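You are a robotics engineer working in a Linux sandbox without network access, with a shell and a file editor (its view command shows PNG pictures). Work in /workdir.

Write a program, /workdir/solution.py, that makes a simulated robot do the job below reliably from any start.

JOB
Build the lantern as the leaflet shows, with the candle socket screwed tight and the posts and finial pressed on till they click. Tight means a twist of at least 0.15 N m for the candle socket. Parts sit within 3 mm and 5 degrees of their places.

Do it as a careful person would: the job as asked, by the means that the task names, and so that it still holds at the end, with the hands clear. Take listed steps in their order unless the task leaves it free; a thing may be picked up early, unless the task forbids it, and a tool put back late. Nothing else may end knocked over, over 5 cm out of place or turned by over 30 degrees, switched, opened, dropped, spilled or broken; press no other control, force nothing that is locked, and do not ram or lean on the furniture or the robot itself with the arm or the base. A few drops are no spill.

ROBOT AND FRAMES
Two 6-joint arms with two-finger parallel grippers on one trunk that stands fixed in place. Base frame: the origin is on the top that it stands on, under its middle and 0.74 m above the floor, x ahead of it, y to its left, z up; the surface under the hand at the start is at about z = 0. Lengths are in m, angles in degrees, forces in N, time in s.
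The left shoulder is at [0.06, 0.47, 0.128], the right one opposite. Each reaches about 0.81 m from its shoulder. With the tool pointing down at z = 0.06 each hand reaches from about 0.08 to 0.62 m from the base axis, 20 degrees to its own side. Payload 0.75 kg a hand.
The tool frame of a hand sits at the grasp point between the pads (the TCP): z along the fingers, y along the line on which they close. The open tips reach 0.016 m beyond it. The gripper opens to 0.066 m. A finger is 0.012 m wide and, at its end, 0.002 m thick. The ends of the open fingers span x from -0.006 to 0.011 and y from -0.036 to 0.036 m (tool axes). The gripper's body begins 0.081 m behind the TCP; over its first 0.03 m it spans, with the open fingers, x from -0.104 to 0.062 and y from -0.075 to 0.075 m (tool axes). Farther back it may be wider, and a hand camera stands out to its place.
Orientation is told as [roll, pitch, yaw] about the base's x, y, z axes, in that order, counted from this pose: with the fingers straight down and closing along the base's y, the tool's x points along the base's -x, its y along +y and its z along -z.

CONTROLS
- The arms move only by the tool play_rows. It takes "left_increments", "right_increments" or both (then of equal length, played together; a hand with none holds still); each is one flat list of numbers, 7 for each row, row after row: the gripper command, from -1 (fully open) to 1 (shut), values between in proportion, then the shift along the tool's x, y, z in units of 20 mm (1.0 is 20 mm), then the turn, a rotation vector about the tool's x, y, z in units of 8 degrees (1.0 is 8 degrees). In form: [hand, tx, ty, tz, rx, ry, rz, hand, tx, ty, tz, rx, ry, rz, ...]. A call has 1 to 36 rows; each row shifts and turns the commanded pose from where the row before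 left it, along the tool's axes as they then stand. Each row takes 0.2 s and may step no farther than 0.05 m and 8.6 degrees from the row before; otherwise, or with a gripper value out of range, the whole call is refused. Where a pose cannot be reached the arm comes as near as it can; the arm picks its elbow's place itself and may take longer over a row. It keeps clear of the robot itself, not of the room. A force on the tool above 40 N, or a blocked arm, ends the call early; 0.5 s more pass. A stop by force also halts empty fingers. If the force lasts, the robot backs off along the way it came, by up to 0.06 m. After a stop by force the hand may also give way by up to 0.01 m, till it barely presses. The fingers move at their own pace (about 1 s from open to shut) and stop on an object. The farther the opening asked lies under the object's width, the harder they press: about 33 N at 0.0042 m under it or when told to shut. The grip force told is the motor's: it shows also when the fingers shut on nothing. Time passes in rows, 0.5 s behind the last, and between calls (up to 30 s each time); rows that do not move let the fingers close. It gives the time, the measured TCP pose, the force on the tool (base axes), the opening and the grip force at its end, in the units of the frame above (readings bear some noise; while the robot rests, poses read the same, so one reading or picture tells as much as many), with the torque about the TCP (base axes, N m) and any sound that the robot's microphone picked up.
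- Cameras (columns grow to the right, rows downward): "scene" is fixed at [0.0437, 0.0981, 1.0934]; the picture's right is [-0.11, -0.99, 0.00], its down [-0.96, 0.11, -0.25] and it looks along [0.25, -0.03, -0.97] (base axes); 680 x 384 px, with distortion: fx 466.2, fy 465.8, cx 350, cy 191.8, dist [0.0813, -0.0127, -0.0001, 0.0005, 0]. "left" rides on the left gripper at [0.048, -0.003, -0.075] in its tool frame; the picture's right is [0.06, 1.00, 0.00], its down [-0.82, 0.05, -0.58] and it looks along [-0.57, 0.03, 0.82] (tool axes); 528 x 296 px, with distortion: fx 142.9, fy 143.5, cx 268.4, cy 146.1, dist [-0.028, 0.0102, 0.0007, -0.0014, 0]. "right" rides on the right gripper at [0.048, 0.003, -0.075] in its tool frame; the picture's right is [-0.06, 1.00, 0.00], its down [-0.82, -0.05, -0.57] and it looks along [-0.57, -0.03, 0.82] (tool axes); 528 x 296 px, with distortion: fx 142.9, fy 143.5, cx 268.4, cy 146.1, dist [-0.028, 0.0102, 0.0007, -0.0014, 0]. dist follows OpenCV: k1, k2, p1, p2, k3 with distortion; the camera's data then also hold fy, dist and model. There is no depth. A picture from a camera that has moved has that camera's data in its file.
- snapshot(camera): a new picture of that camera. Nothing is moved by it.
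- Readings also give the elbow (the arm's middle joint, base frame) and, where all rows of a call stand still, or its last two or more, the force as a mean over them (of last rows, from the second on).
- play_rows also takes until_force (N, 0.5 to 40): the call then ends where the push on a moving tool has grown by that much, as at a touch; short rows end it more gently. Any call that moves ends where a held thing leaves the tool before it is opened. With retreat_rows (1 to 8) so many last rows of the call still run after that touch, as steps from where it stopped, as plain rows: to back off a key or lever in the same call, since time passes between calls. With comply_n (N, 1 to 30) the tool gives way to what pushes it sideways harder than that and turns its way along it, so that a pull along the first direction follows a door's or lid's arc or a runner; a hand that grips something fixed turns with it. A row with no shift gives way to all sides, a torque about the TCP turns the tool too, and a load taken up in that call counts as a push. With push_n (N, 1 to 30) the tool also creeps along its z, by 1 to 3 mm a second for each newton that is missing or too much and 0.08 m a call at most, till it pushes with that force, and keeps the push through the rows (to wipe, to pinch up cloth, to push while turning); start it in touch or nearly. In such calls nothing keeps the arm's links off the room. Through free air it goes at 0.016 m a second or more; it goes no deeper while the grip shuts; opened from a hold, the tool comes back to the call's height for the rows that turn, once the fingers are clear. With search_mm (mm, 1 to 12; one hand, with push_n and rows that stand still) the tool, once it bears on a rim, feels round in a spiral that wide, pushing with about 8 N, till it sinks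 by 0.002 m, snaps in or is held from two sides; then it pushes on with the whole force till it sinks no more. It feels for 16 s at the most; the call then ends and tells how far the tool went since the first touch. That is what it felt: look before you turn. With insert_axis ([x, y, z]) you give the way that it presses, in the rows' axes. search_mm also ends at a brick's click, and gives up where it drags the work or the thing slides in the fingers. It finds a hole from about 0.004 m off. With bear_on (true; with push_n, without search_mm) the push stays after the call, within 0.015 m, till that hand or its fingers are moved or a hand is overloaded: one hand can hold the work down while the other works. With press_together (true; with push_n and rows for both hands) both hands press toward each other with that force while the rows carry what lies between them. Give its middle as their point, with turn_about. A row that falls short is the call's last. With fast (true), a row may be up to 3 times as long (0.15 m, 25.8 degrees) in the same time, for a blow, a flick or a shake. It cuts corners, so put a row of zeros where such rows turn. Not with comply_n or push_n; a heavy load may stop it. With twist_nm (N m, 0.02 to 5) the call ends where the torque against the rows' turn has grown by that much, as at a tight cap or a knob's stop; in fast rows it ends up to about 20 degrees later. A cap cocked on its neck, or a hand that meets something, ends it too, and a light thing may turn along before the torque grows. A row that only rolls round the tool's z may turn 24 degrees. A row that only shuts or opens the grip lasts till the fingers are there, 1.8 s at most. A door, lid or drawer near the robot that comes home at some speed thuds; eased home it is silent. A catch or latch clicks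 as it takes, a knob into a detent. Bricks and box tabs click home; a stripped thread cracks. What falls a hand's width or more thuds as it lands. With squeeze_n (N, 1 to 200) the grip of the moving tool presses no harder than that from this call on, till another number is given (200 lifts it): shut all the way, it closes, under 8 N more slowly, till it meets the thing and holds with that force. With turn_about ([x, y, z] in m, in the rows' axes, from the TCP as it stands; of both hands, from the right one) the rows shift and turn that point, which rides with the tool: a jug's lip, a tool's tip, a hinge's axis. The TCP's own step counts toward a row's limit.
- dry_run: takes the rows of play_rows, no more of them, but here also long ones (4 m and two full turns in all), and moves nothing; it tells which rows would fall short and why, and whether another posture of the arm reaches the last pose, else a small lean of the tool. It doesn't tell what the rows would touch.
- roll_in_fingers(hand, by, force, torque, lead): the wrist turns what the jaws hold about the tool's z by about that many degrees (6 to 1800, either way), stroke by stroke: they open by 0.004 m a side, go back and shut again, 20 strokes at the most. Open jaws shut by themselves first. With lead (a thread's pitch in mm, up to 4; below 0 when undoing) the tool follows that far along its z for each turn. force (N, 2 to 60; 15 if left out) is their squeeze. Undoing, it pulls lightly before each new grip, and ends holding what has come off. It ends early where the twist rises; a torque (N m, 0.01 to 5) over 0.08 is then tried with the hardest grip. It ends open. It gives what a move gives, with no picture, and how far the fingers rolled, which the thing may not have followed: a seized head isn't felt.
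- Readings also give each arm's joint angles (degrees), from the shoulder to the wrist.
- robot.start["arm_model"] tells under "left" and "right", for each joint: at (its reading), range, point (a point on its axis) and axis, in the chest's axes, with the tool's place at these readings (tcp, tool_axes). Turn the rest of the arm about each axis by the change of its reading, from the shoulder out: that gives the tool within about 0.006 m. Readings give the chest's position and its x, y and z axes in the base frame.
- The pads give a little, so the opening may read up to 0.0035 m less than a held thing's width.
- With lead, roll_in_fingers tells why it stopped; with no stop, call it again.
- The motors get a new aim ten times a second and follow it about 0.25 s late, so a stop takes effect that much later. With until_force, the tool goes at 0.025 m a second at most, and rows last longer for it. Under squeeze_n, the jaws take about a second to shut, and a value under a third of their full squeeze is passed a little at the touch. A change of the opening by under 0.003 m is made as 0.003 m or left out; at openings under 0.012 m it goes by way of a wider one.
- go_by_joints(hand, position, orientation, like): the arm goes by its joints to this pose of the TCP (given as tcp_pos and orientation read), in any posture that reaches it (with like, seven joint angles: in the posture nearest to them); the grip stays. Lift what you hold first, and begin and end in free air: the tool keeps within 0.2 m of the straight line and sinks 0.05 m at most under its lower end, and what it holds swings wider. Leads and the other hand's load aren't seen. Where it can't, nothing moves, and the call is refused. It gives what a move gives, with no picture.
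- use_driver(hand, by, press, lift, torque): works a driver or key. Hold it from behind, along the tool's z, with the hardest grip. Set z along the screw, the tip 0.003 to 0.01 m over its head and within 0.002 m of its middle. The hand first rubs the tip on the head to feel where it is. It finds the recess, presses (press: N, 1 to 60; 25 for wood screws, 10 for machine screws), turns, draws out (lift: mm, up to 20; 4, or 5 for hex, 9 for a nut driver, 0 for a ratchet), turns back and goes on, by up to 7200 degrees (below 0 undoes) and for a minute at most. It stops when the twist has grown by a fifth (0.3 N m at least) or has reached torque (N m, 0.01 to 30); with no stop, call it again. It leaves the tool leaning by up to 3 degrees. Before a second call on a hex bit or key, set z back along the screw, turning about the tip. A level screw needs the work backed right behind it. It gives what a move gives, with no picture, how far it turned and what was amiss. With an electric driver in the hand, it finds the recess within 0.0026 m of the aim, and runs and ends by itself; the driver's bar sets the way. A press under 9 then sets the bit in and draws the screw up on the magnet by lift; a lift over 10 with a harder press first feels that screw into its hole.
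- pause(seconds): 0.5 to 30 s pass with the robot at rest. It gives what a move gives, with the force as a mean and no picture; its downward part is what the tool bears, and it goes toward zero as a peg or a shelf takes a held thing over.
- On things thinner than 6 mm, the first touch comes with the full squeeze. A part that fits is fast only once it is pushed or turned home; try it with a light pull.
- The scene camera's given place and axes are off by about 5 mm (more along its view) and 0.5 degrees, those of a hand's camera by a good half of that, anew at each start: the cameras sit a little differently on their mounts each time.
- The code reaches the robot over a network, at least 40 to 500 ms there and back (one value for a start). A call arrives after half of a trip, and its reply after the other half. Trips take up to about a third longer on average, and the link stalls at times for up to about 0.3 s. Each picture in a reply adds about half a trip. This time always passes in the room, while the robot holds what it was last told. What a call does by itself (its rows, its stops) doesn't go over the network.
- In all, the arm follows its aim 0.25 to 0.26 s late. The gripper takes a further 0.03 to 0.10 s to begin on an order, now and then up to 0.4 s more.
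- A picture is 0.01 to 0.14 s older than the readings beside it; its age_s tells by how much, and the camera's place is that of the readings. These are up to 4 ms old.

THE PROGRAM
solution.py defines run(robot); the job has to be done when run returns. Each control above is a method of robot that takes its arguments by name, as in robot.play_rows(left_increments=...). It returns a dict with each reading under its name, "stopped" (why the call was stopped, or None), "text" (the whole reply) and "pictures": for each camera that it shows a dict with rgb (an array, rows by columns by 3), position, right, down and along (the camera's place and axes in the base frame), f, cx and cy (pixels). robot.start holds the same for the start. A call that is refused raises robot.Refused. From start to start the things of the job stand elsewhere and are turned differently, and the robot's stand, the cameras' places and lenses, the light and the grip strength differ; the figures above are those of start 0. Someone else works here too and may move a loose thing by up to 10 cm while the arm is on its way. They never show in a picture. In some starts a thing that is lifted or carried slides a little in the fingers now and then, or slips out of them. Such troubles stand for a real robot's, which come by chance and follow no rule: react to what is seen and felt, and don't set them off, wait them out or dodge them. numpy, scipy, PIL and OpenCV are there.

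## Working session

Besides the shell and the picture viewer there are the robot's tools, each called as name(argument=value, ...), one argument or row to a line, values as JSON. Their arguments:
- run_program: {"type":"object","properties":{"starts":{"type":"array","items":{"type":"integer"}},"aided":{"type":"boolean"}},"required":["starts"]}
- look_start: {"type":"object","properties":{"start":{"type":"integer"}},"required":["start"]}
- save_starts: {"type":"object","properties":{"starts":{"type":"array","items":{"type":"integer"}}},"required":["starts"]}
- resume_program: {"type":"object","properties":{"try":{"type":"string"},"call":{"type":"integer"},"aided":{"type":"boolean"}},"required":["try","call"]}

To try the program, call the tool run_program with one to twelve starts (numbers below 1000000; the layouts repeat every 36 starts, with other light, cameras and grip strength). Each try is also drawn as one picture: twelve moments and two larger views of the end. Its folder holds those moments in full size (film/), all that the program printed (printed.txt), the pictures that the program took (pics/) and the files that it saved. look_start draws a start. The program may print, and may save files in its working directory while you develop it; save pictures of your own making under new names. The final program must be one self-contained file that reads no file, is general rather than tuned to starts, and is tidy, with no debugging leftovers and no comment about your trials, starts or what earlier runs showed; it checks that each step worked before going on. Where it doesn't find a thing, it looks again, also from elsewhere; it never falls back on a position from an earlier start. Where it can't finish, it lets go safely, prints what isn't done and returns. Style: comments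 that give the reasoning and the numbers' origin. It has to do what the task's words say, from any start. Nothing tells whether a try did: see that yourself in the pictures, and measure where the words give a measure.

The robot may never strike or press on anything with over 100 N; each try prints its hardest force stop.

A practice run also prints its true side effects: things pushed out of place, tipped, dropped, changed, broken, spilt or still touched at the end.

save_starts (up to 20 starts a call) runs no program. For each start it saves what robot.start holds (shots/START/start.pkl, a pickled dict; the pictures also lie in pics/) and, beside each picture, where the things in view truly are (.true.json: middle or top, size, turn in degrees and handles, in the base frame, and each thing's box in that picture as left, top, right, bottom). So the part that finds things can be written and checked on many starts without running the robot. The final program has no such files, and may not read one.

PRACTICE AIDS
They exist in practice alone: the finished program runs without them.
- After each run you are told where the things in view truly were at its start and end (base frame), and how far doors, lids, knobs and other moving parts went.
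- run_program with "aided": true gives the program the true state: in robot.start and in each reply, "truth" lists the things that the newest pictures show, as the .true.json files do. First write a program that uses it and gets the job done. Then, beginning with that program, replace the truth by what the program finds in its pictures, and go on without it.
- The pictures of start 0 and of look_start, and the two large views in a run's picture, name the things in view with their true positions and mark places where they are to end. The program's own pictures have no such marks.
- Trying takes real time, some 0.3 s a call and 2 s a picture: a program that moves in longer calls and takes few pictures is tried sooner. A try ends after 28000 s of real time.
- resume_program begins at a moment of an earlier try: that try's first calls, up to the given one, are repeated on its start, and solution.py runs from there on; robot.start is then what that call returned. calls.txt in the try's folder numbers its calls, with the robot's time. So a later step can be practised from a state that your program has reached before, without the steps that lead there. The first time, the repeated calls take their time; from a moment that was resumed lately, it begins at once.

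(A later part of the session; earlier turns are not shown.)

```bash
cd /workdir && cat src/30_vision.py
```

```text
# ---------------------------------------------------------------------------------- pictures

class Picture:
    def __init__(self, camera, data):
        self.camera = camera
        left, _, right = np.linalg.svd(np.array([data["right"], data["down"], data["along"]]).T)
        self.given = pose(data["position"], left @ right)
        self.focal = np.array([data["f"], data.get("fy", data["f"])])
        self.centre = np.array([data["cx"], data["cy"]])
        self.dist = np.array(data.get("dist", [0] * 5), float)
        self.rgb = np.asarray(data["rgb"], np.float32)
        self.light = (self.rgb / 255) ** 2.2    # a blurred edge is symmetric in light, not in levels
        self.size = np.array(self.rgb.shape[1::-1])
        self.tint = self.tints(0.6)

    def tints(self, blur):
        """The three colour measures of the palette. Their steps across an edge do not depend on the
        light's strength or cast; the 12 keeps the grain of dark pixels from counting as colour."""
        r, g, b = np.moveaxis(np.log(cv2.GaussianBlur(self.rgb, (0, 0), blur) + 12), 2, 0)
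        return np.dstack([g, r - g, g - b])

    def pixels(self, points):
        """Where points given in the camera's frame show."""
        x, y = np.moveaxis(points[..., :2] / np.maximum(points[..., 2:], 1e-3), -1, 0)
        r2 = np.minimum(x * x + y * y, 6)
        k1, k2, p1, p2, k3 = self.dist
        gain = 1 + r2 * (k1 + r2 * (k2 + r2 * k3))
        return np.stack([x * gain + 2 * p1 * x * y + p2 * (r2 + 2 * x * x),
                         y * gain + p1 * (r2 + 2 * y * y) + 2 * p2 * x * y], -1) * self.focal + self.centre

    def rays(self, pixels):
        """Unit directions of pixels, in the camera's frame."""
        matrix = np.array([[self.focal[0], 0, self.centre[0]], [0, self.focal[1], self.centre[1]], [0, 0, 1]])
        flat = cv2.undistortPointsIter(np.asarray(pixels, float).reshape(-1, 1, 2), matrix, self.dist,
                                       None, None, (cv2.TERM_CRITERIA_COUNT, 12, 0)).reshape(-1, 2)
        return unit(np.c_[flat, np.ones(len(flat))])

    def inside(self, pixels, margin=4):
        return ((pixels > margin) & (pixels < self.size - 1 - margin)).all(axis=-1)


def sample(image, pixels, mode=cv2.INTER_LINEAR):
    """Values of an image at a two-dimensional array of pixels."""
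    return cv2.remap(image, pixels.astype(np.float32), None, mode, borderMode=cv2.BORDER_REPLICATE)


def step_tests():
    """For each pair of materials, the weights that turn the colour step between them into 1 and no
    step into 0 (Fisher's discriminant), and whether the two differ enough to tell its sign."""
    step = MEANS[:, None] - MEANS[None]
    variance = SPREADS[:, None] ** 2 + SPREADS[None] ** 2
    distinct = (step**2 / variance).sum(axis=2)
    return step / variance / np.maximum(distinct, 1e-6)[..., None], distinct > 1.6**2


STEP_WEIGHTS, STEP_SIGNED = step_tests()


def first_hits(scene, eye, rays, shrink=0.0):
    """Distance to and material of what each ray meets first among (shape, pose) pairs."""
    depth, material = np.full(len(rays), np.inf), np.zeros(len(rays), int)
    for shape, frame in scene:
        offset = frame[:3, 3] - eye
        near = np.flatnonzero(np.linalg.norm(np.cross(rays, offset), axis=1) < shape.radius)
        if len(near):
            d, m = shape.cast(-offset @ frame[:3, :3], rays[near] @ frame[:3, :3], shrink)
            closer = d < depth[near]
            depth[near[closer]], material[near[closer]] = d[closer], m[closer]
    return depth, material


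class Edges:
    """The edges that a picture should show of some shapes that move as one, with the colour step
    expected at each. The parts are (shape, pose on the frame) pairs; they may hide each other."""
    SIDE = 1.25     # px to either side of an edge at which its colours are read: just past the blur

    def __init__(self, picture, camera, parts, frame, scene, margin=4):
        self.picture = picture
        eye, outlines = camera[:3, 3], []
        scene = scene + [(shape, frame @ local) for shape, local in parts]
        for index, (shape, local) in enumerate(parts):
            seen_from = carry(inverse(frame @ local), eye)
            step = 2.5 * max(np.linalg.norm(seen_from) - shape.radius / 2, 0.07) / picture.focal[0]
            points, along, lines = shape.outline(seen_from, step)
            outlines.append((carry(local, points), along @ local[:3, :3].T, lines * len(parts) + index))
        self.local, self.along, self.line = map(np.concatenate, zip(*outlines))
        self.project(camera, frame)
        self.keep(picture.inside(self.pixel, margin) & (self.seen[:, 2] > 0.015) & (self.stretch > 0.25))
        if len(self):
            rays = carry(frame, self.local) - eye
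            self.keep(first_hits(scene, eye, unit(rays), 0.3 * MM)[0] > np.linalg.norm(rays, axis=1))
        self.signed, self.weights = np.zeros(len(self), bool), np.zeros((len(self), 3))
        self.crease, self.between = self.signed, np.zeros((len(self), 2), int)
        if len(self):
            sides = np.vstack([self.pixel + self.SIDE * self.normal, self.pixel - self.SIDE * self.normal])
            a, b = first_hits(scene, eye, picture.rays(sides) @ camera[:3, :3].T)[1].reshape(2, -1)
            self.signed, self.weights, self.crease = STEP_SIGNED[a, b], STEP_WEIGHTS[a, b], a == b
            self.between = np.c_[a, b]
            usable = np.zeros(len(self), bool)
            for index, (shape, _) in enumerate(parts):
                vague = [MATERIALS.index("robot")] + [kind for kind in shape.materials if MATERIALS[kind] in MOTLEY]
                usable |= ((self.line % len(parts) == index) & np.isin(self.between, shape.materials).any(axis=1)
                           & ~np.isin(self.between, vague).any(axis=1) & (shape.creases | ~self.crease))
            self.keep(usable)

    def __len__(self):
        return len(self.local)

    def keep(self, which):
        for name, value in list(vars(self).items()):
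            if isinstance(value, np.ndarray):
                setattr(self, name, value[which])

    def worth(self):
        """What each point counts. Those on one line err alike, so a line counts as a few at most."""
        return np.minimum(TUNE["line"] / np.bincount(self.line)[self.line], 1)

    def project(self, camera, frame):
        """Pixels and normals of the edges, and how the pixels move with a twist of the shape."""
        relative = inverse(camera) @ frame
        self.seen = carry(relative, self.local)
        self.pixel = self.picture.pixels(self.seen)
        slope = np.stack([self.picture.pixels(self.seen + 1e-5 * axis) - self.pixel
                          for axis in camera[:3, :3]], axis=2) / 1e-5
        arm = self.local @ frame[:3, :3].T
        self.motion = np.concatenate([slope, np.cross(arm[:, None], slope)], axis=2)
        tangent = np.einsum("nij,nj->ni", slope, self.along @ frame[:3, :3].T)
        self.stretch = np.linalg.norm(tangent, axis=1) * self.seen[:, 2] / self.picture.focal[0]
        self.normal = unit(tangent)[:, ::-1] * (-1, 1)

    def response(self, tint, pixels, side):
        """How much of the expected step shows (1 is all) for rows of trial pixels, one per edge."""
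        step = sample(tint, pixels + side * self.normal) - sample(tint, pixels - side * self.normal)
        # Where the sign is unknown, a step of a fifth in brightness or a tenth in hue counts in full.
        plain = np.linalg.norm(step * (5, 10, 8), axis=2)
        return np.where(self.signed, (step * self.weights).sum(axis=2), plain)

    def score(self, tint, pixels, side):
        full = np.where(self.signed, 1.0, np.where(self.crease, 0.3, 0.7)) * self.worth()
        return np.clip(self.response(tint, pixels, side), -0.3, 1) @ full / full.sum()

    def likeness(self, tint, covered, pixels, side):
        """A stricter score, for a search far and wide: both sides of an edge must also have their
        materials' colours. The tint is taken against the table's; covered pixels count as a miss."""
        merit = np.clip(self.response(tint, pixels, side), 0, 1)
        for sign, material in zip((1, -1), self.between.T):
            # The blur mixes about a quarter of the other side in.
            spread = np.hypot(SPREADS[material], 0.25 * (MEANS[self.between[:, 0]] - MEANS[self.between[:, 1]]))
            off = (sample(tint, pixels + sign * side * self.normal) - MEANS[material]) / spread
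            merit *= np.clip(1.5 - np.square(off).sum(axis=2) / 10, 0, 1)
        counts = np.where(self.crease, 0.3, 1)
        return (merit * (sample(covered, pixels, cv2.INTER_NEAREST) == 0)) @ counts / counts.sum()

    def measure(self, reach):
        """Offset in px of each edge along its normal, to a fraction of a pixel, and the trust in it."""
        offsets = np.arange(-reach - 0.75, reach + 0.76, 0.25)
        line = self.pixel + offsets[:, None, None] * self.normal
        across = 0.7 * self.normal[:, ::-1] * (1, -1)
        light = sum(sample(self.picture.light, line + k * across, cv2.INTER_CUBIC) for k in (-1, 0, 1)) / 3
        slope = np.linalg.norm(light[4:] - light[:-4], axis=2)
        levels = 255 * np.maximum(light, 0) ** (1 / 2.2)
        contrast = np.linalg.norm(levels[5:-1] - levels[1:-5], axis=2)
        peak = (slope[1:-1] >= slope[:-2]) & (slope[1:-1] > slope[2:])
        offsets = offsets[3:-3]
        trust = np.clip(self.response(self.picture.tint, line[3:-3], self.SIDE) / 0.6, 0, 1) * peak
        trust *= np.clip(contrast / 8, 0, 1)        # the grain alone makes slopes of 2 to 4 levels
        best = (trust * np.sqrt(contrast) * np.exp(-(offsets[:, None] / reach) ** 2)).argmax(axis=0)
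        each = np.arange(len(self))
        before, top, after = (slope[best + k, each] for k in range(3))
        fine = 0.125 * (before - after) / np.minimum(before - 2 * top + after, -1e-9)
        return offsets[best] + np.clip(fine, -0.2, 0.2), trust[best, each]


# ---------------------------------------------------------------------------------- what is where

# Between flat pads a part can slide along them and swivel, but hardly anything else.
SLIDING = np.array([1 * MM, 0.1 * MM, 1 * MM, 0.1 * DEG, 1.0 * DEG, 0.1 * DEG])
TUNE = dict(line=6, prior=0.008, slack=np.zeros(6), own=3, mm=0.15, sharepow=1)


class Body:
    """A thing with a pose relative to its parent: the table (None), a hand, or another body."""

    def __init__(self, name, shape, block, rests):
        self.name, self.shape, self.block = name, shape, block
        self.rests = rests      # the poses in which it can lie, each with the turn after which it repeats
        self.parent, self.local = None, None        # no pose until it is found
        self.turned = name in ("dish", "socket", "candle", "roof", "finial")    # round where it is gripped
        self.fast = False       # whether it has become one with its parent

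    @property
    def known(self):
        return self.local is not None and (not isinstance(self.parent, Body) or self.parent.known)


class World:
    """A Kalman filter over the poses of the things and the errors of arms and cameras."""
    # Joint offsets that turn the hand by the told 2 to 6 degrees; the wrist's are the largest.
    OFFSET = np.array([1.0, 0.8, 0.8, 2.2, 1.5, 2.2]) * DEG
    # Each arm as a whole also stands a few millimetres off its told place.
    FOOT = np.array([4 * MM, 3 * MM, 2 * MM, 0.25 * DEG, 0.25 * DEG, 0.05 * DEG])
    # What fixed offsets do not explain (sag and play); it is forgotten as the arm moves on.
    PLAY = np.array([0.7 * MM] * 3 + [0.2 * DEG] * 3)
    MOUNT = np.array([3 * MM] * 3 + [0.3 * DEG] * 3)
    SCENE = np.array([5 * MM, 5 * MM, 10 * MM] + [0.5 * DEG] * 3)

    def __init__(self, start):
        self.state, self.spread = np.zeros(0), np.zeros((0, 0))
        self.bodies = {}
        self.random = np.random.default_rng(0)
        self.offset, self.foot, self.play, self.mount, self.seat, self.joints, self.width = ({} for _ in range(7))
        for hand in HANDS:
            self.offset[hand], self.foot[hand] = self.grow(self.OFFSET), self.grow(self.FOOT)
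            self.play[hand], self.mount[hand] = self.grow(self.PLAY), self.grow(self.MOUNT)
            self.seat[hand] = inverse(read_pose(start, hand)) @ Picture(hand, start["pictures"][hand]).given
            self.joints[hand] = solve(hand, read_pose(start, hand))
            self.width[hand] = start[hand + "_width"]
        self.mount["scene"], self.slack = self.grow(self.SCENE), self.grow(np.zeros(6))
        self.seat["scene"] = Picture("scene", start["pictures"]["scene"]).given
        self.stand, self.limbs = stand_shape(), limb_shapes()

    def grow(self, sigma):
        count = len(self.state)
        self.state, self.spread = np.pad(self.state, (0, 6)), np.pad(self.spread, (0, 6))
        self.spread[count:, count:] = np.diag(np.square(sigma))
        return slice(count, count + 6)

    def add(self, name, shape, *rests):
        self.bodies[name] = Body(name, shape, self.grow(np.zeros(6)), rests)
        return self.bodies[name]

    def save(self):
        return self.state.copy(), self.spread.copy(), [(body, body.parent, body.local) for body in self.bodies.values()]

    def restore(self, saved):
        self.state, self.spread = saved[0].copy(), saved[1].copy()
        for body, parent, local in saved[2]:
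            body.parent, body.local = parent, local

    def put(self, body, local, sigma, parent=None):
        """Starts a body's pose afresh."""
        body.local, body.parent = local, parent
        self.spread[body.block], self.spread[:, body.block] = 0, 0
        self.loosen(body, sigma)

    def loosen(self, body, sigma):
        """Allows for a shift and a turn, in the parent's axes; what a hand holds turns about the grip."""
        root = (lever(body.local[:3, 3]) if body.parent in HANDS else np.eye(6)) * sigma
        self.spread[body.block, body.block] += root @ root.T

    def read_joints(self, hand, joints):
        kept = np.exp(-np.abs(joints - self.joints[hand]).sum() / (40 * DEG))
        self.joints[hand], block = joints, self.play[hand]
        self.state[block] *= kept
        self.spread[block] *= kept
        self.spread[:, block] *= kept
        self.spread[block, block] += np.diag(self.PLAY**2) * (1 - kept**2)

    def footing(self, hand):
        return nudged(pose(SHOULDER[hand]), self.state[self.foot[hand]]) @ pose(-SHOULDER[hand])

    def locate(self, thing):
        """True pose of a body, a hand's tool or the table, and how it twists with the state."""
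        slopes = np.zeros((6, len(self.state)))
        if thing is None:
            return np.eye(4), slopes
        if thing in HANDS:
            joints = self.joints[thing] + self.state[self.offset[thing]]
            tool = self.footing(thing) @ forward(thing, joints)
            slopes[:, self.offset[thing]], slopes[:, self.play[thing]] = jacobian(thing, joints), np.eye(6)
            slopes[:, self.foot[thing]] = lever(tool[:3, 3] - SHOULDER[thing])
            return nudged(tool, self.state[self.play[thing]]), slopes
        return self.riding(thing.parent, thing.local, thing.block)

    def riding(self, parent, local, block):
        carrier, slopes = self.locate(parent)
        frame = carrier @ local
        slopes = lever(frame[:3, 3] - carrier[:3, 3]) @ slopes
        slopes[:, block] += both(carrier[:3, :3])
        return frame, slopes

    def camera(self, name):
        block = self.mount[name]
        return self.riding(name if name in HANDS else None, nudged(self.seat[name], self.state[block]), block)

    def pose(self, thing):
        return self.locate(thing)[0]

    def relative(self, thing, other):
        """Slopes of one (pose, slopes) pair's twist against another's, in the base frame's axes."""
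        return thing[1] - lever(thing[0][:3, 3] - other[0][:3, 3]) @ other[1]

    def hand_over(self, body, parent, sigma):
        """Gives a body a new parent where it now is; sigma is how far it may shift as that happens."""
        own, carrier = self.locate(body), self.locate(parent)
        change = np.eye(len(self.state))
        change[body.block] = both(carrier[0][:3, :3].T) @ self.relative(own, carrier)
        self.spread = change @ self.spread @ change.T
        body.local, body.parent = inverse(carrier[0]) @ own[0], parent
        self.loosen(body, sigma)

    def clasp(self, body, hand, grip, wobble):
        """Gives a body to the hand that has shut on it. The pads centre it and square it to
        themselves, to within the wobble; along them it stays where it was seen to be."""
        seen, meant = inverse(self.pose(hand)) @ self.pose(body), inverse(grip)
        rolled = np.zeros(6)
        if body.turned:
            meant = meant @ pose(axes=turn(2, spin_of(meant[:3, :3].T @ seen[:3, :3])[2]))
            rolled[3:] = meant[:3, 2] * 1.5 * DEG
        off = seen @ inverse(meant)
        self.put(body, pose(off[:3, 3] * (1, 0, 1), turn(1, spin_of(off[:3, :3])[1])) @ meant,
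                 SLIDING + np.array([0, 0, 0, wobble, 0, wobble]), hand)
        rolled = lever(body.local[:3, 3]) @ rolled
        self.spread[body.block, body.block] += np.outer(rolled, rolled)

    def correct(self, change):
        self.state += change
        for body in self.bodies.values():
            if body.local is not None:
                body.local = nudged(body.local, change[body.block])

    def joints_for(self, hand, tool):
        """The joint readings at which the tool truly has this pose."""
        play, tool = self.state[self.play[hand]], np.array(tool)
        tool[..., :3, :3] = spin(-play[3:]) @ tool[..., :3, :3]
        tool[..., :3, 3] -= play[:3]
        return solve(hand, inverse(self.footing(hand)) @ tool) - self.state[self.offset[hand]]

    def links(self, hand, joints):
        return self.footing(hand) @ links(hand, joints + self.state[self.offset[hand]])

    def arm(self, hand, joints):
        """An arm's parts as (shape, pose) pairs."""
        return list(zip((*self.limbs, hand_shape(round(self.width[hand], 3))), self.links(hand, joints)))

    def load(self, hand):
        return next((body for body in self.bodies.values() if body.parent == hand and body.local is not None), None)

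    def family(self, body, local=np.eye(4)):
        """A body and all that rides on it, each with its pose on that body."""
        return [(body, local)] + [member for child in self.bodies.values() if child.parent is body and child.local is not None
                                  for member in self.family(child, local @ child.local)]

    def scene(self, arms=HANDS, without=()):
        """All that can hide or hinder something, as (shape, pose) pairs."""
        things = [(body.shape, self.pose(body)) for body in self.bodies.values()
                  if body.known and body not in without]
        for hand in arms:
            things += self.arm(hand, self.joints[hand])
        return things + [(self.stand, np.eye(4))]

    def search(self, edges, covariance):
        """The twist within the uncertainty at which the edges match best. Wide steps on a blurred
        picture come first, then ever finer ones round the best trials."""
        values, vectors = np.linalg.eigh(covariance)
        root = vectors * np.sqrt(np.maximum(values, 0))
        motion = edges.motion @ root
        wander = np.sqrt(np.square(motion).sum(axis=(1, 2)).mean())
        if wander < 0.7:
            return np.zeros(6)
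        best, scale = np.zeros((1, 6)), 1.3
        while True:
            count = int(np.clip(60 * wander**2, 300, 5000)) if len(best) == 1 else 500
            trials = best[np.arange(count) % len(best)] + scale * self.random.normal(size=(count, 6))
            trials = np.vstack([best, trials])
            coarse = scale * wander > 3
            tint = edges.picture.tints(1.2) if coarse else edges.picture.tint
            pixels = edges.pixel + np.einsum("nij,tj->tni", motion, trials)
            merit = edges.score(tint, pixels, 2.0 if coarse else edges.SIDE) - TUNE["prior"] * np.square(trials).sum(axis=1)
            best = trials[np.argsort(-merit)[:10]]
            scale *= 0.5
            if scale * wander < 0.3:
                return root @ best[0]

    def slacken(self, body, camera):
        """Allows for what one view gets wrong. A hand's camera sees its own load end-on, and is
        not to be trusted on how that has slid or swivelled between the pads."""
        root = np.diag(TUNE["slack"])
        if body.parent == camera and body.name != "fingers":
            root = both(self.pose(camera)[:3, :3]) @ lever(body.local[:3, 3]) * SLIDING * TUNE["own"]
        self.state[self.slack], self.spread[self.slack], self.spread[:, self.slack] = 0, 0, 0
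        self.spread[self.slack, self.slack] = root @ root.T

    def observe(self, picture, body, arms=HANDS, least=0.55):
        """Fits a body's edges to a picture and, if they match, lets the filter learn from it.
        Returns the share of edges that matched, or None if too little of the body is in view."""
        def view():
            camera, own = self.camera(picture.camera), self.locate(body)
            slopes = self.relative(own, camera)
            slopes[:, self.slack] = np.eye(6)
            return camera[0], nudged(own[0], self.state[self.slack]), slopes

        def visible(camera, frame):
            return Edges(picture, camera, [(member.shape, local) for member, local in whole], frame,
                         self.scene(arms, [member for member, _ in whole]))

        whole = [(member, local) for member, local in self.family(body) if member is body or member.fast]
        self.slacken(body, picture.camera)
        camera, frame, slopes = view()
        edges = visible(camera, frame)
        if np.sum(~edges.crease) < 10:
            return None
        saved = self.save()
        covariance = slopes @ self.spread @ slopes.T + 1e-13 * np.eye(6)
        edges.keep(self.random.permutation(len(edges))[:150])
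        total = self.spread @ slopes.T @ np.linalg.solve(covariance, self.search(edges, covariance))
        self.correct(total)
        camera, frame, slopes = view()
        edges = visible(camera, frame)
        share = 0.0
        for reach in (2.5, 2.0, 1.5, 1.5) if np.sum(~edges.crease) >= 10 else ():
            offset, trust = edges.measure(reach)
            rows = np.einsum("ni,nij->nj", edges.normal, edges.motion)
            covariance = slopes @ self.spread @ slopes.T + 1e-13 * np.eye(6)
            # One edge point is good to 0.3 px, but neighbours err alike: 40 of them count at most.
            trust = trust * np.where(edges.crease, 0.4, 1)
            worth = trust * edges.worth()
            weight = worth / (0.3**2 + (TUNE["mm"] * MM * picture.focal[0] / edges.seen[:, 2]) ** 2) / max(1, worth.sum() / 40)
            twist = np.zeros(6)
            for _ in range(4):
                robust = weight / (1 + ((offset - rows @ twist) / (0.25 * reach)) ** 2)
                information = rows.T @ (robust[:, None] * rows)
                pull = np.linalg.solve(np.eye(6) + information @ covariance,
                                       rows.T @ (robust * (offset + rows @ slopes @ total)))
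                twist = covariance @ pull - slopes @ total
            change = self.spread @ slopes.T @ pull - total
            total = total + change
            self.correct(change)
            share = np.average((np.abs(offset - rows @ twist) < 0.8) & (trust > 0.35), weights=edges.worth() ** TUNE["sharepow"] * ~edges.crease)
            camera, frame, slopes = view()
            edges.project(camera, frame)
        # A fit over 6 sigma from what was known is taken for a false match.
        if share < least or pull @ covariance @ pull > 36:
            self.restore(saved)
            return min(share, 0.99 * least)
        gain = self.spread @ slopes.T
        self.spread = self.spread - gain @ np.linalg.solve(np.eye(6) + information @ covariance, information) @ gain.T
        self.spread = (self.spread + self.spread.T) / 2
        return share

    def track(self, picture, body, jump):
        """Observes a body that may have jumped by about so much. The wider search finds false
        matches more easily, so it only counts where it is clearly the better."""
        before = self.save()
        share = self.observe(picture, body)
        if share is None or share > 0.8:
            return share
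        after = self.save()
        self.restore(before)
        self.loosen(body, jump)
        wider = self.observe(picture, body, least=max(0.65, share + 0.17))
        if wider is None or wider < max(0.65, share + 0.17):
            self.restore(after)
            return share
        return wider


def read_pose(reply, hand):
    axes = Rotation.from_euler("xyz", reply[hand + "_orientation"], degrees=True).as_matrix()
    return pose(reply[hand + "_tcp_pos"], axes @ FINGERS_DOWN)
```

```bash
cd /workdir && cat src/40_motion.py src/50_plan.py
```

```text
# ---------------------------------------------------------------------------------- keeping clear

OPEN = 66 * MM


@functools.lru_cache(None)
def finger_balls(width):
    """Balls (x, y, z, radius) that fill the two tapering fingers, in the tool frame."""
    balls = []
    for z in (15, 10, 3, -6, -18, -32, -48, -62):
        radius = np.interp(z, (-55, -35, -15, 5, 16), (25, 23, 15.5, 7, 2)) / 2
        near, far = np.interp(z, (-62, -40, 16), (26, 20, 8.3)), np.interp(z, (-55, 16), (-28, -1.5))
        for x, side in itertools.product(np.linspace(far + 0.7 * radius, near - 0.7 * radius, 3), (1, -1)):
            balls.append((x, side * (width / MM / 2 + radius), z, radius))
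    return np.array(balls) * MM


# Rail, motor housing, camera and wrist, as the other hand's camera shows them, and 3 mm more.
HAND_BALLS = np.array([(x, y, -84, 16) for x in (-18, 10) for y in range(-63, 64, 18)]
                      + [(x, y, z, 19) for x in (-45, -72, -101) for y in (-11, 11) for z in (-105, -122)]
                      + [(52, 0, -81, 15), (38, 0, -104, 15)] + [(0, 0, z, 46) for z in (-130, -165, -200)]) * MM
FOREARM_BALLS = np.array([(0, 0, z, 36 if 90 < z < 200 else 52) for z in range(0, 281, 40)]) * MM
UPPER_ARM_BALLS = np.array([(0, 0, z, 52) for z in range(130, 311, 45)]) * MM


def load_balls(shape, frame):
    """Points all over a held shape, as balls without a radius."""
    points = []
    for middle, half in shape.bulk:
        size = half if len(half) == 3 else half[[0, 0, 1]]
        grid = np.array(list(itertools.product(*(np.linspace(-1, 1, 2 + int(h / 0.012)) for h in size))))
        if len(half) == 2:
            grid[:, :2] = unit(grid[:, :2])
        points.append(middle + size * grid[np.abs(grid).max(axis=1) > 0.7])
    return np.pad(carry(frame, np.vstack(points)), ((0, 0), (0, 1)))


def arm_balls(width, load=None):
    """Balls that fill the upper arm, the forearm and the hand with its load, and what their gaps count.
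    The fingers' place is known much better than the outline of the rest, so theirs count threefold."""
    hand = [(HAND_BALLS, 1), (finger_balls(round(width, 3)), 3)]
    if load is not None:
        hand.append((load_balls(load.shape, load.local), 1))
    return [np.vstack([np.c_[balls, np.full(len(balls), gain)] for balls, gain in link])
            for link in ([(UPPER_ARM_BALLS, 1)], [(FOREARM_BALLS, 1)], hand)]


class Room:
    """Tells how far one arm stays from the table and from a list of (shape, pose) pairs."""

    def __init__(self, world, hand, things, balls, table=True):
        self.world, self.hand, self.balls, self.table = world, hand, balls, table
        self.bulk = [(carry(frame, middle), frame[:3, :3], half) for shape, frame in things
                     for middle, half in shape.bulk]
        self.radius, self.gain = np.vstack(balls)[:, 3:].T

    def clearance(self, joints):
        """The least gap for each row of joints; gaps over 5 cm are not told apart."""
        frames = self.world.links(self.hand, np.atleast_2d(joints))
        points = np.concatenate([balls[:, :3] @ frame[:, :3, :3].transpose(0, 2, 1) + frame[:, None, :3, 3]
                                 for balls, frame in zip(self.balls, frames)], axis=1)
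        flat = points.reshape(-1, 3)
        gap = flat[:, 2] + (0 if self.table else 1)
        squares = np.square(flat).sum(axis=1)
        for middle, axes, half in self.bulk:
            near = np.flatnonzero(squares - 2 * flat @ middle + middle @ middle < (np.linalg.norm(half) + 0.1) ** 2)
            local = np.abs((flat[near] - middle) @ axes)
            beyond = (local if len(half) == 3 else np.c_[np.hypot(local[:, 0], local[:, 1]), local[:, 2]]) - half
            distance = np.linalg.norm(np.maximum(beyond, 0), axis=1) + np.minimum(beyond.max(axis=1), 0)
            gap[near] = np.minimum(gap[near], distance)
        return np.minimum(((gap.reshape(points.shape[:2]) - self.radius) * self.gain).min(axis=1), 0.05)

    def route(self, start, goal):
        """Joint waypoints from start to goal: straight if that is free, else up and over."""
        def lifted(joints, height):
            return np.clip(solve(self.hand, raised(forward(self.hand, joints), height)), JOINT_LOW, JOINT_HIGH)

        def trials():
            yield [start, goal]
            for up, down in sorted(itertools.product((0, 0.03, 0.07, 0.12, 0.18), repeat=2), key=sum)[1:]:
                yield [start, lifted(start, up), lifted(goal, down), goal]
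            random = self.world.random
            for count in range(400):
                ends = lifted(start, random.uniform(0, 0.12)), lifted(goal, random.uniform(0, 0.12))
                ways = np.linspace(*ends, 3 + count % 2)[1:-1]
                ways = ways + random.normal(size=ways.shape) * (18, 14, 14, 25, 20, 25) * DEG * (0.5 + count / 300)
                yield [start, ends[0], *np.clip(ways - (0, 10 * DEG, 0, 0, 0, 0), JOINT_LOW, JOINT_HIGH), ends[1], goal]

        # In mid-air the arm cuts corners and trails by a centimetre or two; near the ends it may
        # be as close to things as the ends themselves are.
        ends = self.clearance(np.array([start, goal]))
        if ends[1] < -2 * MM:
            raise NoWay(f"there is no room for the {self.hand} arm")
        best, shortfall = None, np.inf
        for count, trial in enumerate(trials()):
            path = np.vstack([start, *between(trial, 2.5 * DEG)])
            gone = np.cumsum(np.append(0, np.linalg.norm(np.diff(path, axis=0), axis=1))) * 0.3
            wanted = np.minimum(0.022, np.minimum(ends[0] + 0.25 * gone, ends[1] + 0.25 * (gone[-1] - gone)))
            gaps = self.clearance(path)
            short = (wanted - gaps).max() + (gaps < np.minimum(ends.min() - MM, 4 * MM)).any()
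            if short < shortfall:
                best, shortfall = trial, short
            if shortfall < (2 + count / 25) * MM:
                return best
        raise NoWay(f"the {self.hand} arm has no free way")


def between(waypoints, step):
    """Rows of joints, no more than a step apart, that lead from the first waypoint through the rest."""
    return [row for a, b in zip(waypoints, waypoints[1:]) if np.abs(b - a).max() > 1e-6
            for row in np.linspace(a, b, 1 + int(np.ceil(np.abs(b - a).max() / step)))[1:]]


# ---------------------------------------------------------------------------------- moving

# In N m per radian, from the force that the readings tell for a command beyond a stop.
STIFFNESS = np.array([66, 160, 212, 100, 100, 30])


def lag(joints):
    """How far friction keeps each joint behind its command, as moves to and fro show it. The
    shoulder's grows with the load as the arm stretches out."""
    return np.array([0.33 * DEG, 0.52 * DEG + 0.0068 * joints[1], 0.42 * DEG, 0.05 * DEG, 0.05 * DEG, 0.25 * DEG])


def sides(change):
    """The side to which each joint's command leads for a move: none where it hardly has to turn."""
    return np.clip(change / (0.12 * DEG), -1, 1)


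def resting_pose(world, hand):
    """A pose close to the shoulder, clear of the work, that hides little of it from the scene camera."""
    eye = world.camera("scene")[0][:3, 3]
    spots = np.array(list(itertools.product(np.arange(0.03, 0.54, 0.03), np.arange(-0.45, 0.63, 0.03), [0.0])))
    poses = []
    for outward, (radius, height, lean) in itertools.product((20, 45, 70, 95), ((0.2, 0.3, 0), (0.3, 0.42, 40))):
        towards = -SENSE[hand] * outward * DEG
        poses.append(pose(SHOULDER[hand] * (1, 1, 0) + turn(2, towards) @ (radius, 0, height),
                          tool_axes(towards, lean * DEG)))
    room = Room(world, hand, world.scene(()), arm_balls(OPEN))
    return min((tool for tool in poses if room.clearance(solve(hand, tool))[0] > 0.03), key=lambda tool: np.isfinite(
        first_hits(world.arm(hand, solve(hand, tool)), eye, unit(spots - eye))[0]).sum())


class Arms:
    """Drives the arms to true poses, through their readings' errors and their joints' friction."""

    def __init__(self, robot, world):
        self.robot, self.world = robot, world
        self.reply = robot.start
        self.opening = dict.fromkeys(HANDS, OPEN)
        self.aim = dict(world.joints)       # the commanded joints, as far as they are known
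        self.rest = {hand: resting_pose(world, hand) for hand in HANDS}

    def call(self, control, **arguments):
        try:
            self.reply = getattr(self.robot, control)(**arguments)
        except self.robot.Refused as refusal:
            raise Trouble(f"{control} was refused: {refusal}") from None
        for hand in HANDS:
            self.world.read_joints(hand, solve(hand, read_pose(self.reply, hand)))
            self.world.width[hand] = self.reply[hand + "_width"]
        return self.reply

    def play(self, hand, aims, **options):
        """Plays one row for each row of joints, or more where the step is too long for one."""
        rows, last = [], forward(hand, self.aim[hand])
        for tool in forward(hand, np.array(aims)):
            step = inverse(last) @ tool
            shift, twist = step[:3, 3], spin_of(step[:3, :3])
            count = int(max(np.linalg.norm(shift) / 0.048, np.linalg.norm(twist) / (8.4 * DEG))) + 1
            rows += [[1 - 2 * self.opening[hand] / OPEN, *(shift @ spin(twist * k / count) / count / 0.02),
                      *(twist / count / (8 * DEG))] for k in range(count)]
            last = tool
        for first in range(0, len(rows), 36):
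            self.call("play_rows", **{hand + "_increments": np.ravel(rows[first:first + 36]).tolist()}, **options)
            if self.reply["stopped"]:
                break
        self.aim[hand] = self.world.joints[hand] if self.reply["stopped"] else aims[-1]
        return self.reply

    def room(self, hand):
        world, load = self.world, self.world.load(hand)
        return Room(world, hand, world.scene([OTHER[hand]], [load]),
                    arm_balls(max(world.width[hand], self.opening[hand]), load))

    def free(self, reply):
        if reply["stopped"]:
            raise Trouble(f"a move was cut short: {reply['stopped']}")

    def arrive(self, hand, route, tool, trust):
        """Plays a route and ends it from half a degree beyond the friction's reach, with every joint
        turning as it will when the tool sinks. The lag is then known, and with it the command;
        trust is how much this one reading counts in that, as each move has some noise of its own."""
        goal = route[-1]
        change = self.world.joints_for(hand, raised(tool, -0.01)) - goal
        way, behind = np.where(change > -0.02 * DEG, 1, -1), lag(goal)
        rest = goal + sides(change) * behind
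        rows = between(route[:-1] + [goal - way * (behind + 0.5 * DEG)], 6 * DEG)
        self.free(self.play(hand, rows + rows[-1:] + [goal + way * behind] * 2 + [rest]))
        self.aim[hand] = rest + trust * (self.world.joints[hand] - goal)

    def travel(self, hand, tool, *next_poses):
        """Goes to a pose round whatever is in the way, ready to sink from there. The other arm
        withdraws if it hinders that or the poses that come next."""
        world, other = self.world, OTHER[hand]
        goals = world.joints_for(hand, np.array([tool, *next_poses]))
        if joint_room(goals[0]) < -3 * DEG:
            raise NoWay(f"the {hand} arm does not reach")
        balls = self.room(hand).balls
        if Room(world, hand, world.arm(other, world.joints[other]), balls, table=False).clearance(goals).min() < 5 * MM:
            self.park(other)
        try:
            route = self.room(hand).route(world.joints[hand], goals[0])
        except NoWay:
            self.park(other)
            route = self.room(hand).route(world.joints[hand], goals[0])
        self.arrive(hand, route, tool, 1.0)

    def visit(self, hand, tool):
        """Goes roughly to a pose, which is enough for a look."""
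        goal = self.world.joints_for(hand, tool)
        if np.abs(goal - self.world.joints[hand]).max() > 3 * DEG:
            rows = between(self.room(hand).route(self.world.joints[hand], goal), 6 * DEG)
            self.free(self.play(hand, rows + rows[-1:]))

    def park(self, hand):
        self.visit(hand, self.rest[hand])

    def settle(self, hand, tool, near, point=(0, 0, 0)):
        """Moves to a pose close by, again and again until a point of the tool is near enough to its aim."""
        for count in range(5):
            error = carry(self.world.pose(hand), point) - carry(tool, point)
            if np.linalg.norm(error * (1, 1, 0.5)) < near * (1 + count / 8) and miss(self.world.pose(hand), tool)[1] < DEG:
                return
            self.arrive(hand, [self.aim[hand], self.world.joints_for(hand, tool)], tool, 0.6)

    def line(self, hand, tool, step):
        """Rows straight to a pose, each joint's command leading by its lag."""
        start = self.world.pose(hand)
        twist = np.append(tool[:3, 3] - start[:3, 3], spin_of(tool[:3, :3] @ start[:3, :3].T))
        length = np.linalg.norm(twist[:3])
        count = int(length / step) + 1
        path = self.world.joints_for(hand, np.array([nudged(start, twist * k / count) for k in range(count + 1)]))
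        return [joints + sides((joints - before) * count * min(0.01 / max(length, 1e-4), 1)) * lag(joints)
                for before, joints in zip(path, path[1:])]

    def slide(self, hand, tool, step=8 * MM, **options):
        rows = self.line(hand, tool, step)
        return self.play(hand, rows + rows[-1:], **options)

    def rise(self, hand, height):
        self.free(self.slide(hand, raised(self.world.pose(hand), height), 12 * MM))

    def press(self, hand, point, force):
        """Presses a point straight down. A soft joint pushes by as much as its command lies beyond
        it, so each is sent as far ahead as its share of the force asks; 0 takes the push off."""
        joints = self.world.joints[hand]
        ahead = -force * (lever(point - self.world.pose(hand)[:3, 3]) @ jacobian(hand, joints))[2] / STIFFNESS
        aim = joints + ahead + sides(ahead) * lag(joints)
        return self.play(hand, [*np.linspace(self.aim[hand], aim, 5)[1:], aim, aim])

    def grip(self, hand, opening, **options):
        self.opening[hand] = opening
        return self.play(hand, [self.aim[hand]] * 3, **options)
# ---------------------------------------------------------------------------------- choosing grips

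Plan = collections.namedtuple("Plan", "cost hand part grip goal")
# grips: (cost, tool pose on the part); width: of the part between the pads; opening: of the fingers
# round it; squeeze in N; lift: what frees it from where it stands; stroke: its way into its place.
Handling = collections.namedtuple("Handling", "grips width opening squeeze lift stroke")
ALL_ROUND = np.arange(24) * 15 * DEG
SQUARE = np.arange(4) * 90 * DEG
STANDOFF = 50 * MM      # how far over a grip the free travel ends: the fingers then clear every part
HOVER = 25 * MM         # and how far over the start of a stroke


def pinches(point, depth, headings, leans, middle=2.5):
    """Grips with the fingertips so many mm past a point. Upright ones are preferred: they see and
    press best. The fingers' middle lies 2.5 mm along the tool's x."""
    return [((lean / 40) ** 2 * (1.5 if lean < 0 else 1),
             pose(np.array(point) * MM, tool_axes(towards, lean * DEG)) @ pose(np.array([-middle, 0, depth - 16]) * MM))
            for towards in headings for lean in leans]


def pane_grips():
    return [(cost + abs(along) / 40, grip) for along in (0, 14, -14, 26, -26)
            for cost, grip in pinches((along, 0, 119), 11, SQUARE[::2], range(-40, 71, 10))]


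def frame_grips():
    """Across a bar, as deep as the table allows."""
    grips = []
    for side, along, lean in itertools.product(SQUARE, (0, 18, -18), range(-35, 56, 10)):
        low = 2.2 + 5 * np.cos(lean * DEG) + 5 * abs(np.sin(lean * DEG))
        grips += [(cost + abs(along) / 30, pose(axes=turn(2, side)) @ grip)
                  for cost, grip in pinches((along, 56, low), 5, SQUARE[::2], [lean])]
    return grips


def righting_grips(height, depth):
    """Grips on a lying part that lean by 90 degrees less once it stands; an even split is preferred."""
    return [(((abs(lean) - 40) / 40) ** 2, grip) for lean in range(-90, 91, 5) if abs(lean) >= 25
            for _, grip in pinches((0, 0, height), depth, SQUARE[::2], [lean])]


def handling(grips, width, spare, squeeze, lift, stroke):
    return Handling(grips, width * MM, min((width + 2 * spare) * MM, OPEN), squeeze, lift * MM, stroke * MM)


DISH = handling(pinches((0, 0, 11), 8.3, ALL_ROUND, (0, 12, -12, 24)), 55, 6, 8, 25, 17)
LYING_SOCKET = handling(righting_grips(29, 8), 28.5, 7, 200, 30, 5)
# Screwing turns the hand round its own axis, which has to be the socket's.
SOCKET = handling(pinches((0, 0, 30), 9, ALL_ROUND, [0], middle=0), 28.5, 7, 200, 25, 15)
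CANDLE = handling(pinches((0, 0, 44), 11, ALL_ROUND, (0, 15, -15, 30, 45)), 20, 8, 15, 25, 20)
POST = handling(pinches((0, 0, 114), 14, SQUARE, range(-30, 61, 10)), 23, 6, 200, 30, 15)
PANE = handling(pane_grips(), 4, 7, 200, 40, 131)
FRAME = handling(frame_grips(), 32, 7, 200, 25, 12)
ROOF = handling(pinches((0, 0, 60), 8, ALL_ROUND, range(-30, 61, 10)), 32, 7, 200, 25, 13)
FINIAL = handling(righting_grips(19.4, 8), 28, 7, 200, 30, 12)


def turned(frame, headings, cost=0.0):
    """Goals that differ by a turn about their upright axis."""
    return [(cost, frame @ pose(axes=turn(2, towards))) for towards in headings]


def strain(room, tools, heights):
    """A cost for each tool pose, also raised by some heights: 0 where the joints and the gaps are
    roomy, growing as either gets tight, infinite where it cannot be done."""
    _, first, back = np.unique(tools.reshape(-1, 16).round(4) + 0.0, axis=0, return_index=True, return_inverse=True)
    distinct = tools.reshape(-1, 4, 4)[first]
    joints = np.array([room.world.joints_for(room.hand, raised(distinct, height)) for height in heights])
    spare = joint_room(joints).min(axis=0)
    # The wrist must not have to swing over on the way up.
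    spare[np.abs(joints[-1] - joints[0]).max(axis=1) > 70 * DEG] = -1
    gap = np.where(spare > 0, 0.05, -1.0)
    for rows in joints:
        some = np.flatnonzero(gap > 0)
        if len(some):
            gap[some] = np.minimum(gap[some], room.clearance(rows[some]))
    cost = (np.maximum(1 - spare / (10 * DEG), 0) * 1.5 + np.maximum(1 - gap / (5 * MM), 0) * 4
            + np.maximum(1 - gap / (15 * MM), 0) + np.square(joints[0][:, [3, 5]] / (170 * DEG)).sum(axis=1) * 0.4)
    # A stretched arm is sluggish and turns each move's noise into a wide swing of elbow and wrist.
    cost += np.maximum((75 * DEG - joints[:, :, 2].min(axis=0)) / (25 * DEG), 0) ** 2
    return np.where(gap > 0, cost, np.inf)[back.ravel()].reshape(tools.shape[:-2])


def choose(world, part, how, goals, hands=HANDS):
    """The hand, grip and goal that take a part to one of its goals with the least strain."""
    grip_cost, grips = (np.array(column) for column in zip(*how.grips))
    goal_cost, frames = (np.array(column) for column in zip(*goals))
    best = Plan(np.inf, None, part, None, None)
    for hand in hands:
        here = Room(world, hand, world.scene(()), arm_balls(how.opening))
        taking = grip_cost + strain(here, world.pose(part) @ grips, (0, STANDOFF / 2, STANDOFF))
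        usable = np.flatnonzero(taking < best.cost)
        if len(usable):
            there = Room(world, hand, world.scene((), [part]), arm_balls(how.opening))
            total = (taking[usable] + goal_cost[:, None]
                     + strain(there, frames[:, None] @ grips[usable], (0, how.stroke, max(how.stroke + HOVER, STANDOFF))))
            goal, grip = np.unravel_index(total.argmin(), total.shape)
            if total.min() < best.cost:
                best = Plan(total.min(), hand, part, grips[usable[grip]], frames[goal])
    return best


def viewpoints(world, hand, point, ranges, rises):
    """Tool poses all round a point whose camera has it just past the fingertips, with their headings."""
    tools, headings = [], []
    for towards, distance, rise in itertools.product(ALL_ROUND, ranges, rises):
        axes = tool_axes(towards, (68 - rise) * DEG)
        sight = turn(2, towards) @ turn(1, rise * DEG)[:, 0]
        tools.append(pose(point - distance * sight - axes @ world.seat[hand][:3, 3], axes))
        headings.append(towards)
    return np.array(tools), np.array(headings)


def lookout(world, hand, marks, busy=(), across=None, ranges=(0.2, 0.25, 0.3), rises=(12, 25, 40)):
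    """A pose from which a hand sees some points well, clear of the other arm where it is and at
    some poses to come; if a heading is given, it looks across that. Returns a cost and the pose."""
    other = OTHER[hand]
    worker = [world.arm(other, world.joints_for(other, tool)) for tool in busy]
    room = Room(world, hand, world.scene([other] if busy else []) + sum(worker, []), arm_balls(OPEN))
    middle = marks.mean(axis=0)
    tools, headings = viewpoints(world, hand, middle, ranges, rises)
    joints = world.joints_for(hand, tools)
    cost = strain(room, tools, [0]) + np.linalg.norm(tools[:, :3, 3] - middle, axis=1) * 6
    cost += np.minimum(np.abs(joints - world.joints[hand]).sum(axis=1) / (120 * DEG), 0.6)
    if across is not None:
        cost += np.cos(headings - across) ** 2 * 1.5
    screens = world.scene([other] if busy else [])
    best = np.inf, None
    for index in np.argsort(cost)[:40]:
        if cost[index] >= best[0]:
            break
        eye = (tools[index] @ world.seat[hand])[:3, 3]
        reach = np.linalg.norm(marks - eye, axis=1)
        hidden = np.mean(first_hits(screens, eye, unit(marks - eye))[0] < reach - 0.03)
        total = cost[index] + 4 * hidden + max(1 - room.clearance(joints[index])[0] / 0.03, 0) * 4
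        if total < best[0]:
            best = total, tools[index]
    return best


# Where each part belongs, in the frame of what carries it.
DISH_PLACE = pose((0, 0, BASE_TOP))
SOCKET_PLACE = pose((0, 0, BASE_TOP + 2 * MM))
CANDLE_PLACE = pose((0, 0, 19 * MM))
POST_PLACES = [pose((POST_OFFSET * x, POST_OFFSET * y, BASE_TOP)) for x, y in CORNERS]
PANE_PLACES = [pose(axes=turn(2, side)) @ pose((POST_OFFSET, 0, BASE_TOP), turn(2, 90 * DEG)) for side in SQUARE]
FRAME_PLACE = pose((0, 0, BASE_TOP + 130 * MM))
ROOF_PLACE = pose((0, 0, 0.5 * MM))
FINIAL_PLACE = pose((0, 0, 67.5 * MM))
# The leaflet's order of the panes, and their order round the lantern, anticlockwise from above.
PANES = ("green", "blue", "red", "yellow")
PANES_ROUND = ("red", "yellow", "blue", "green")
```

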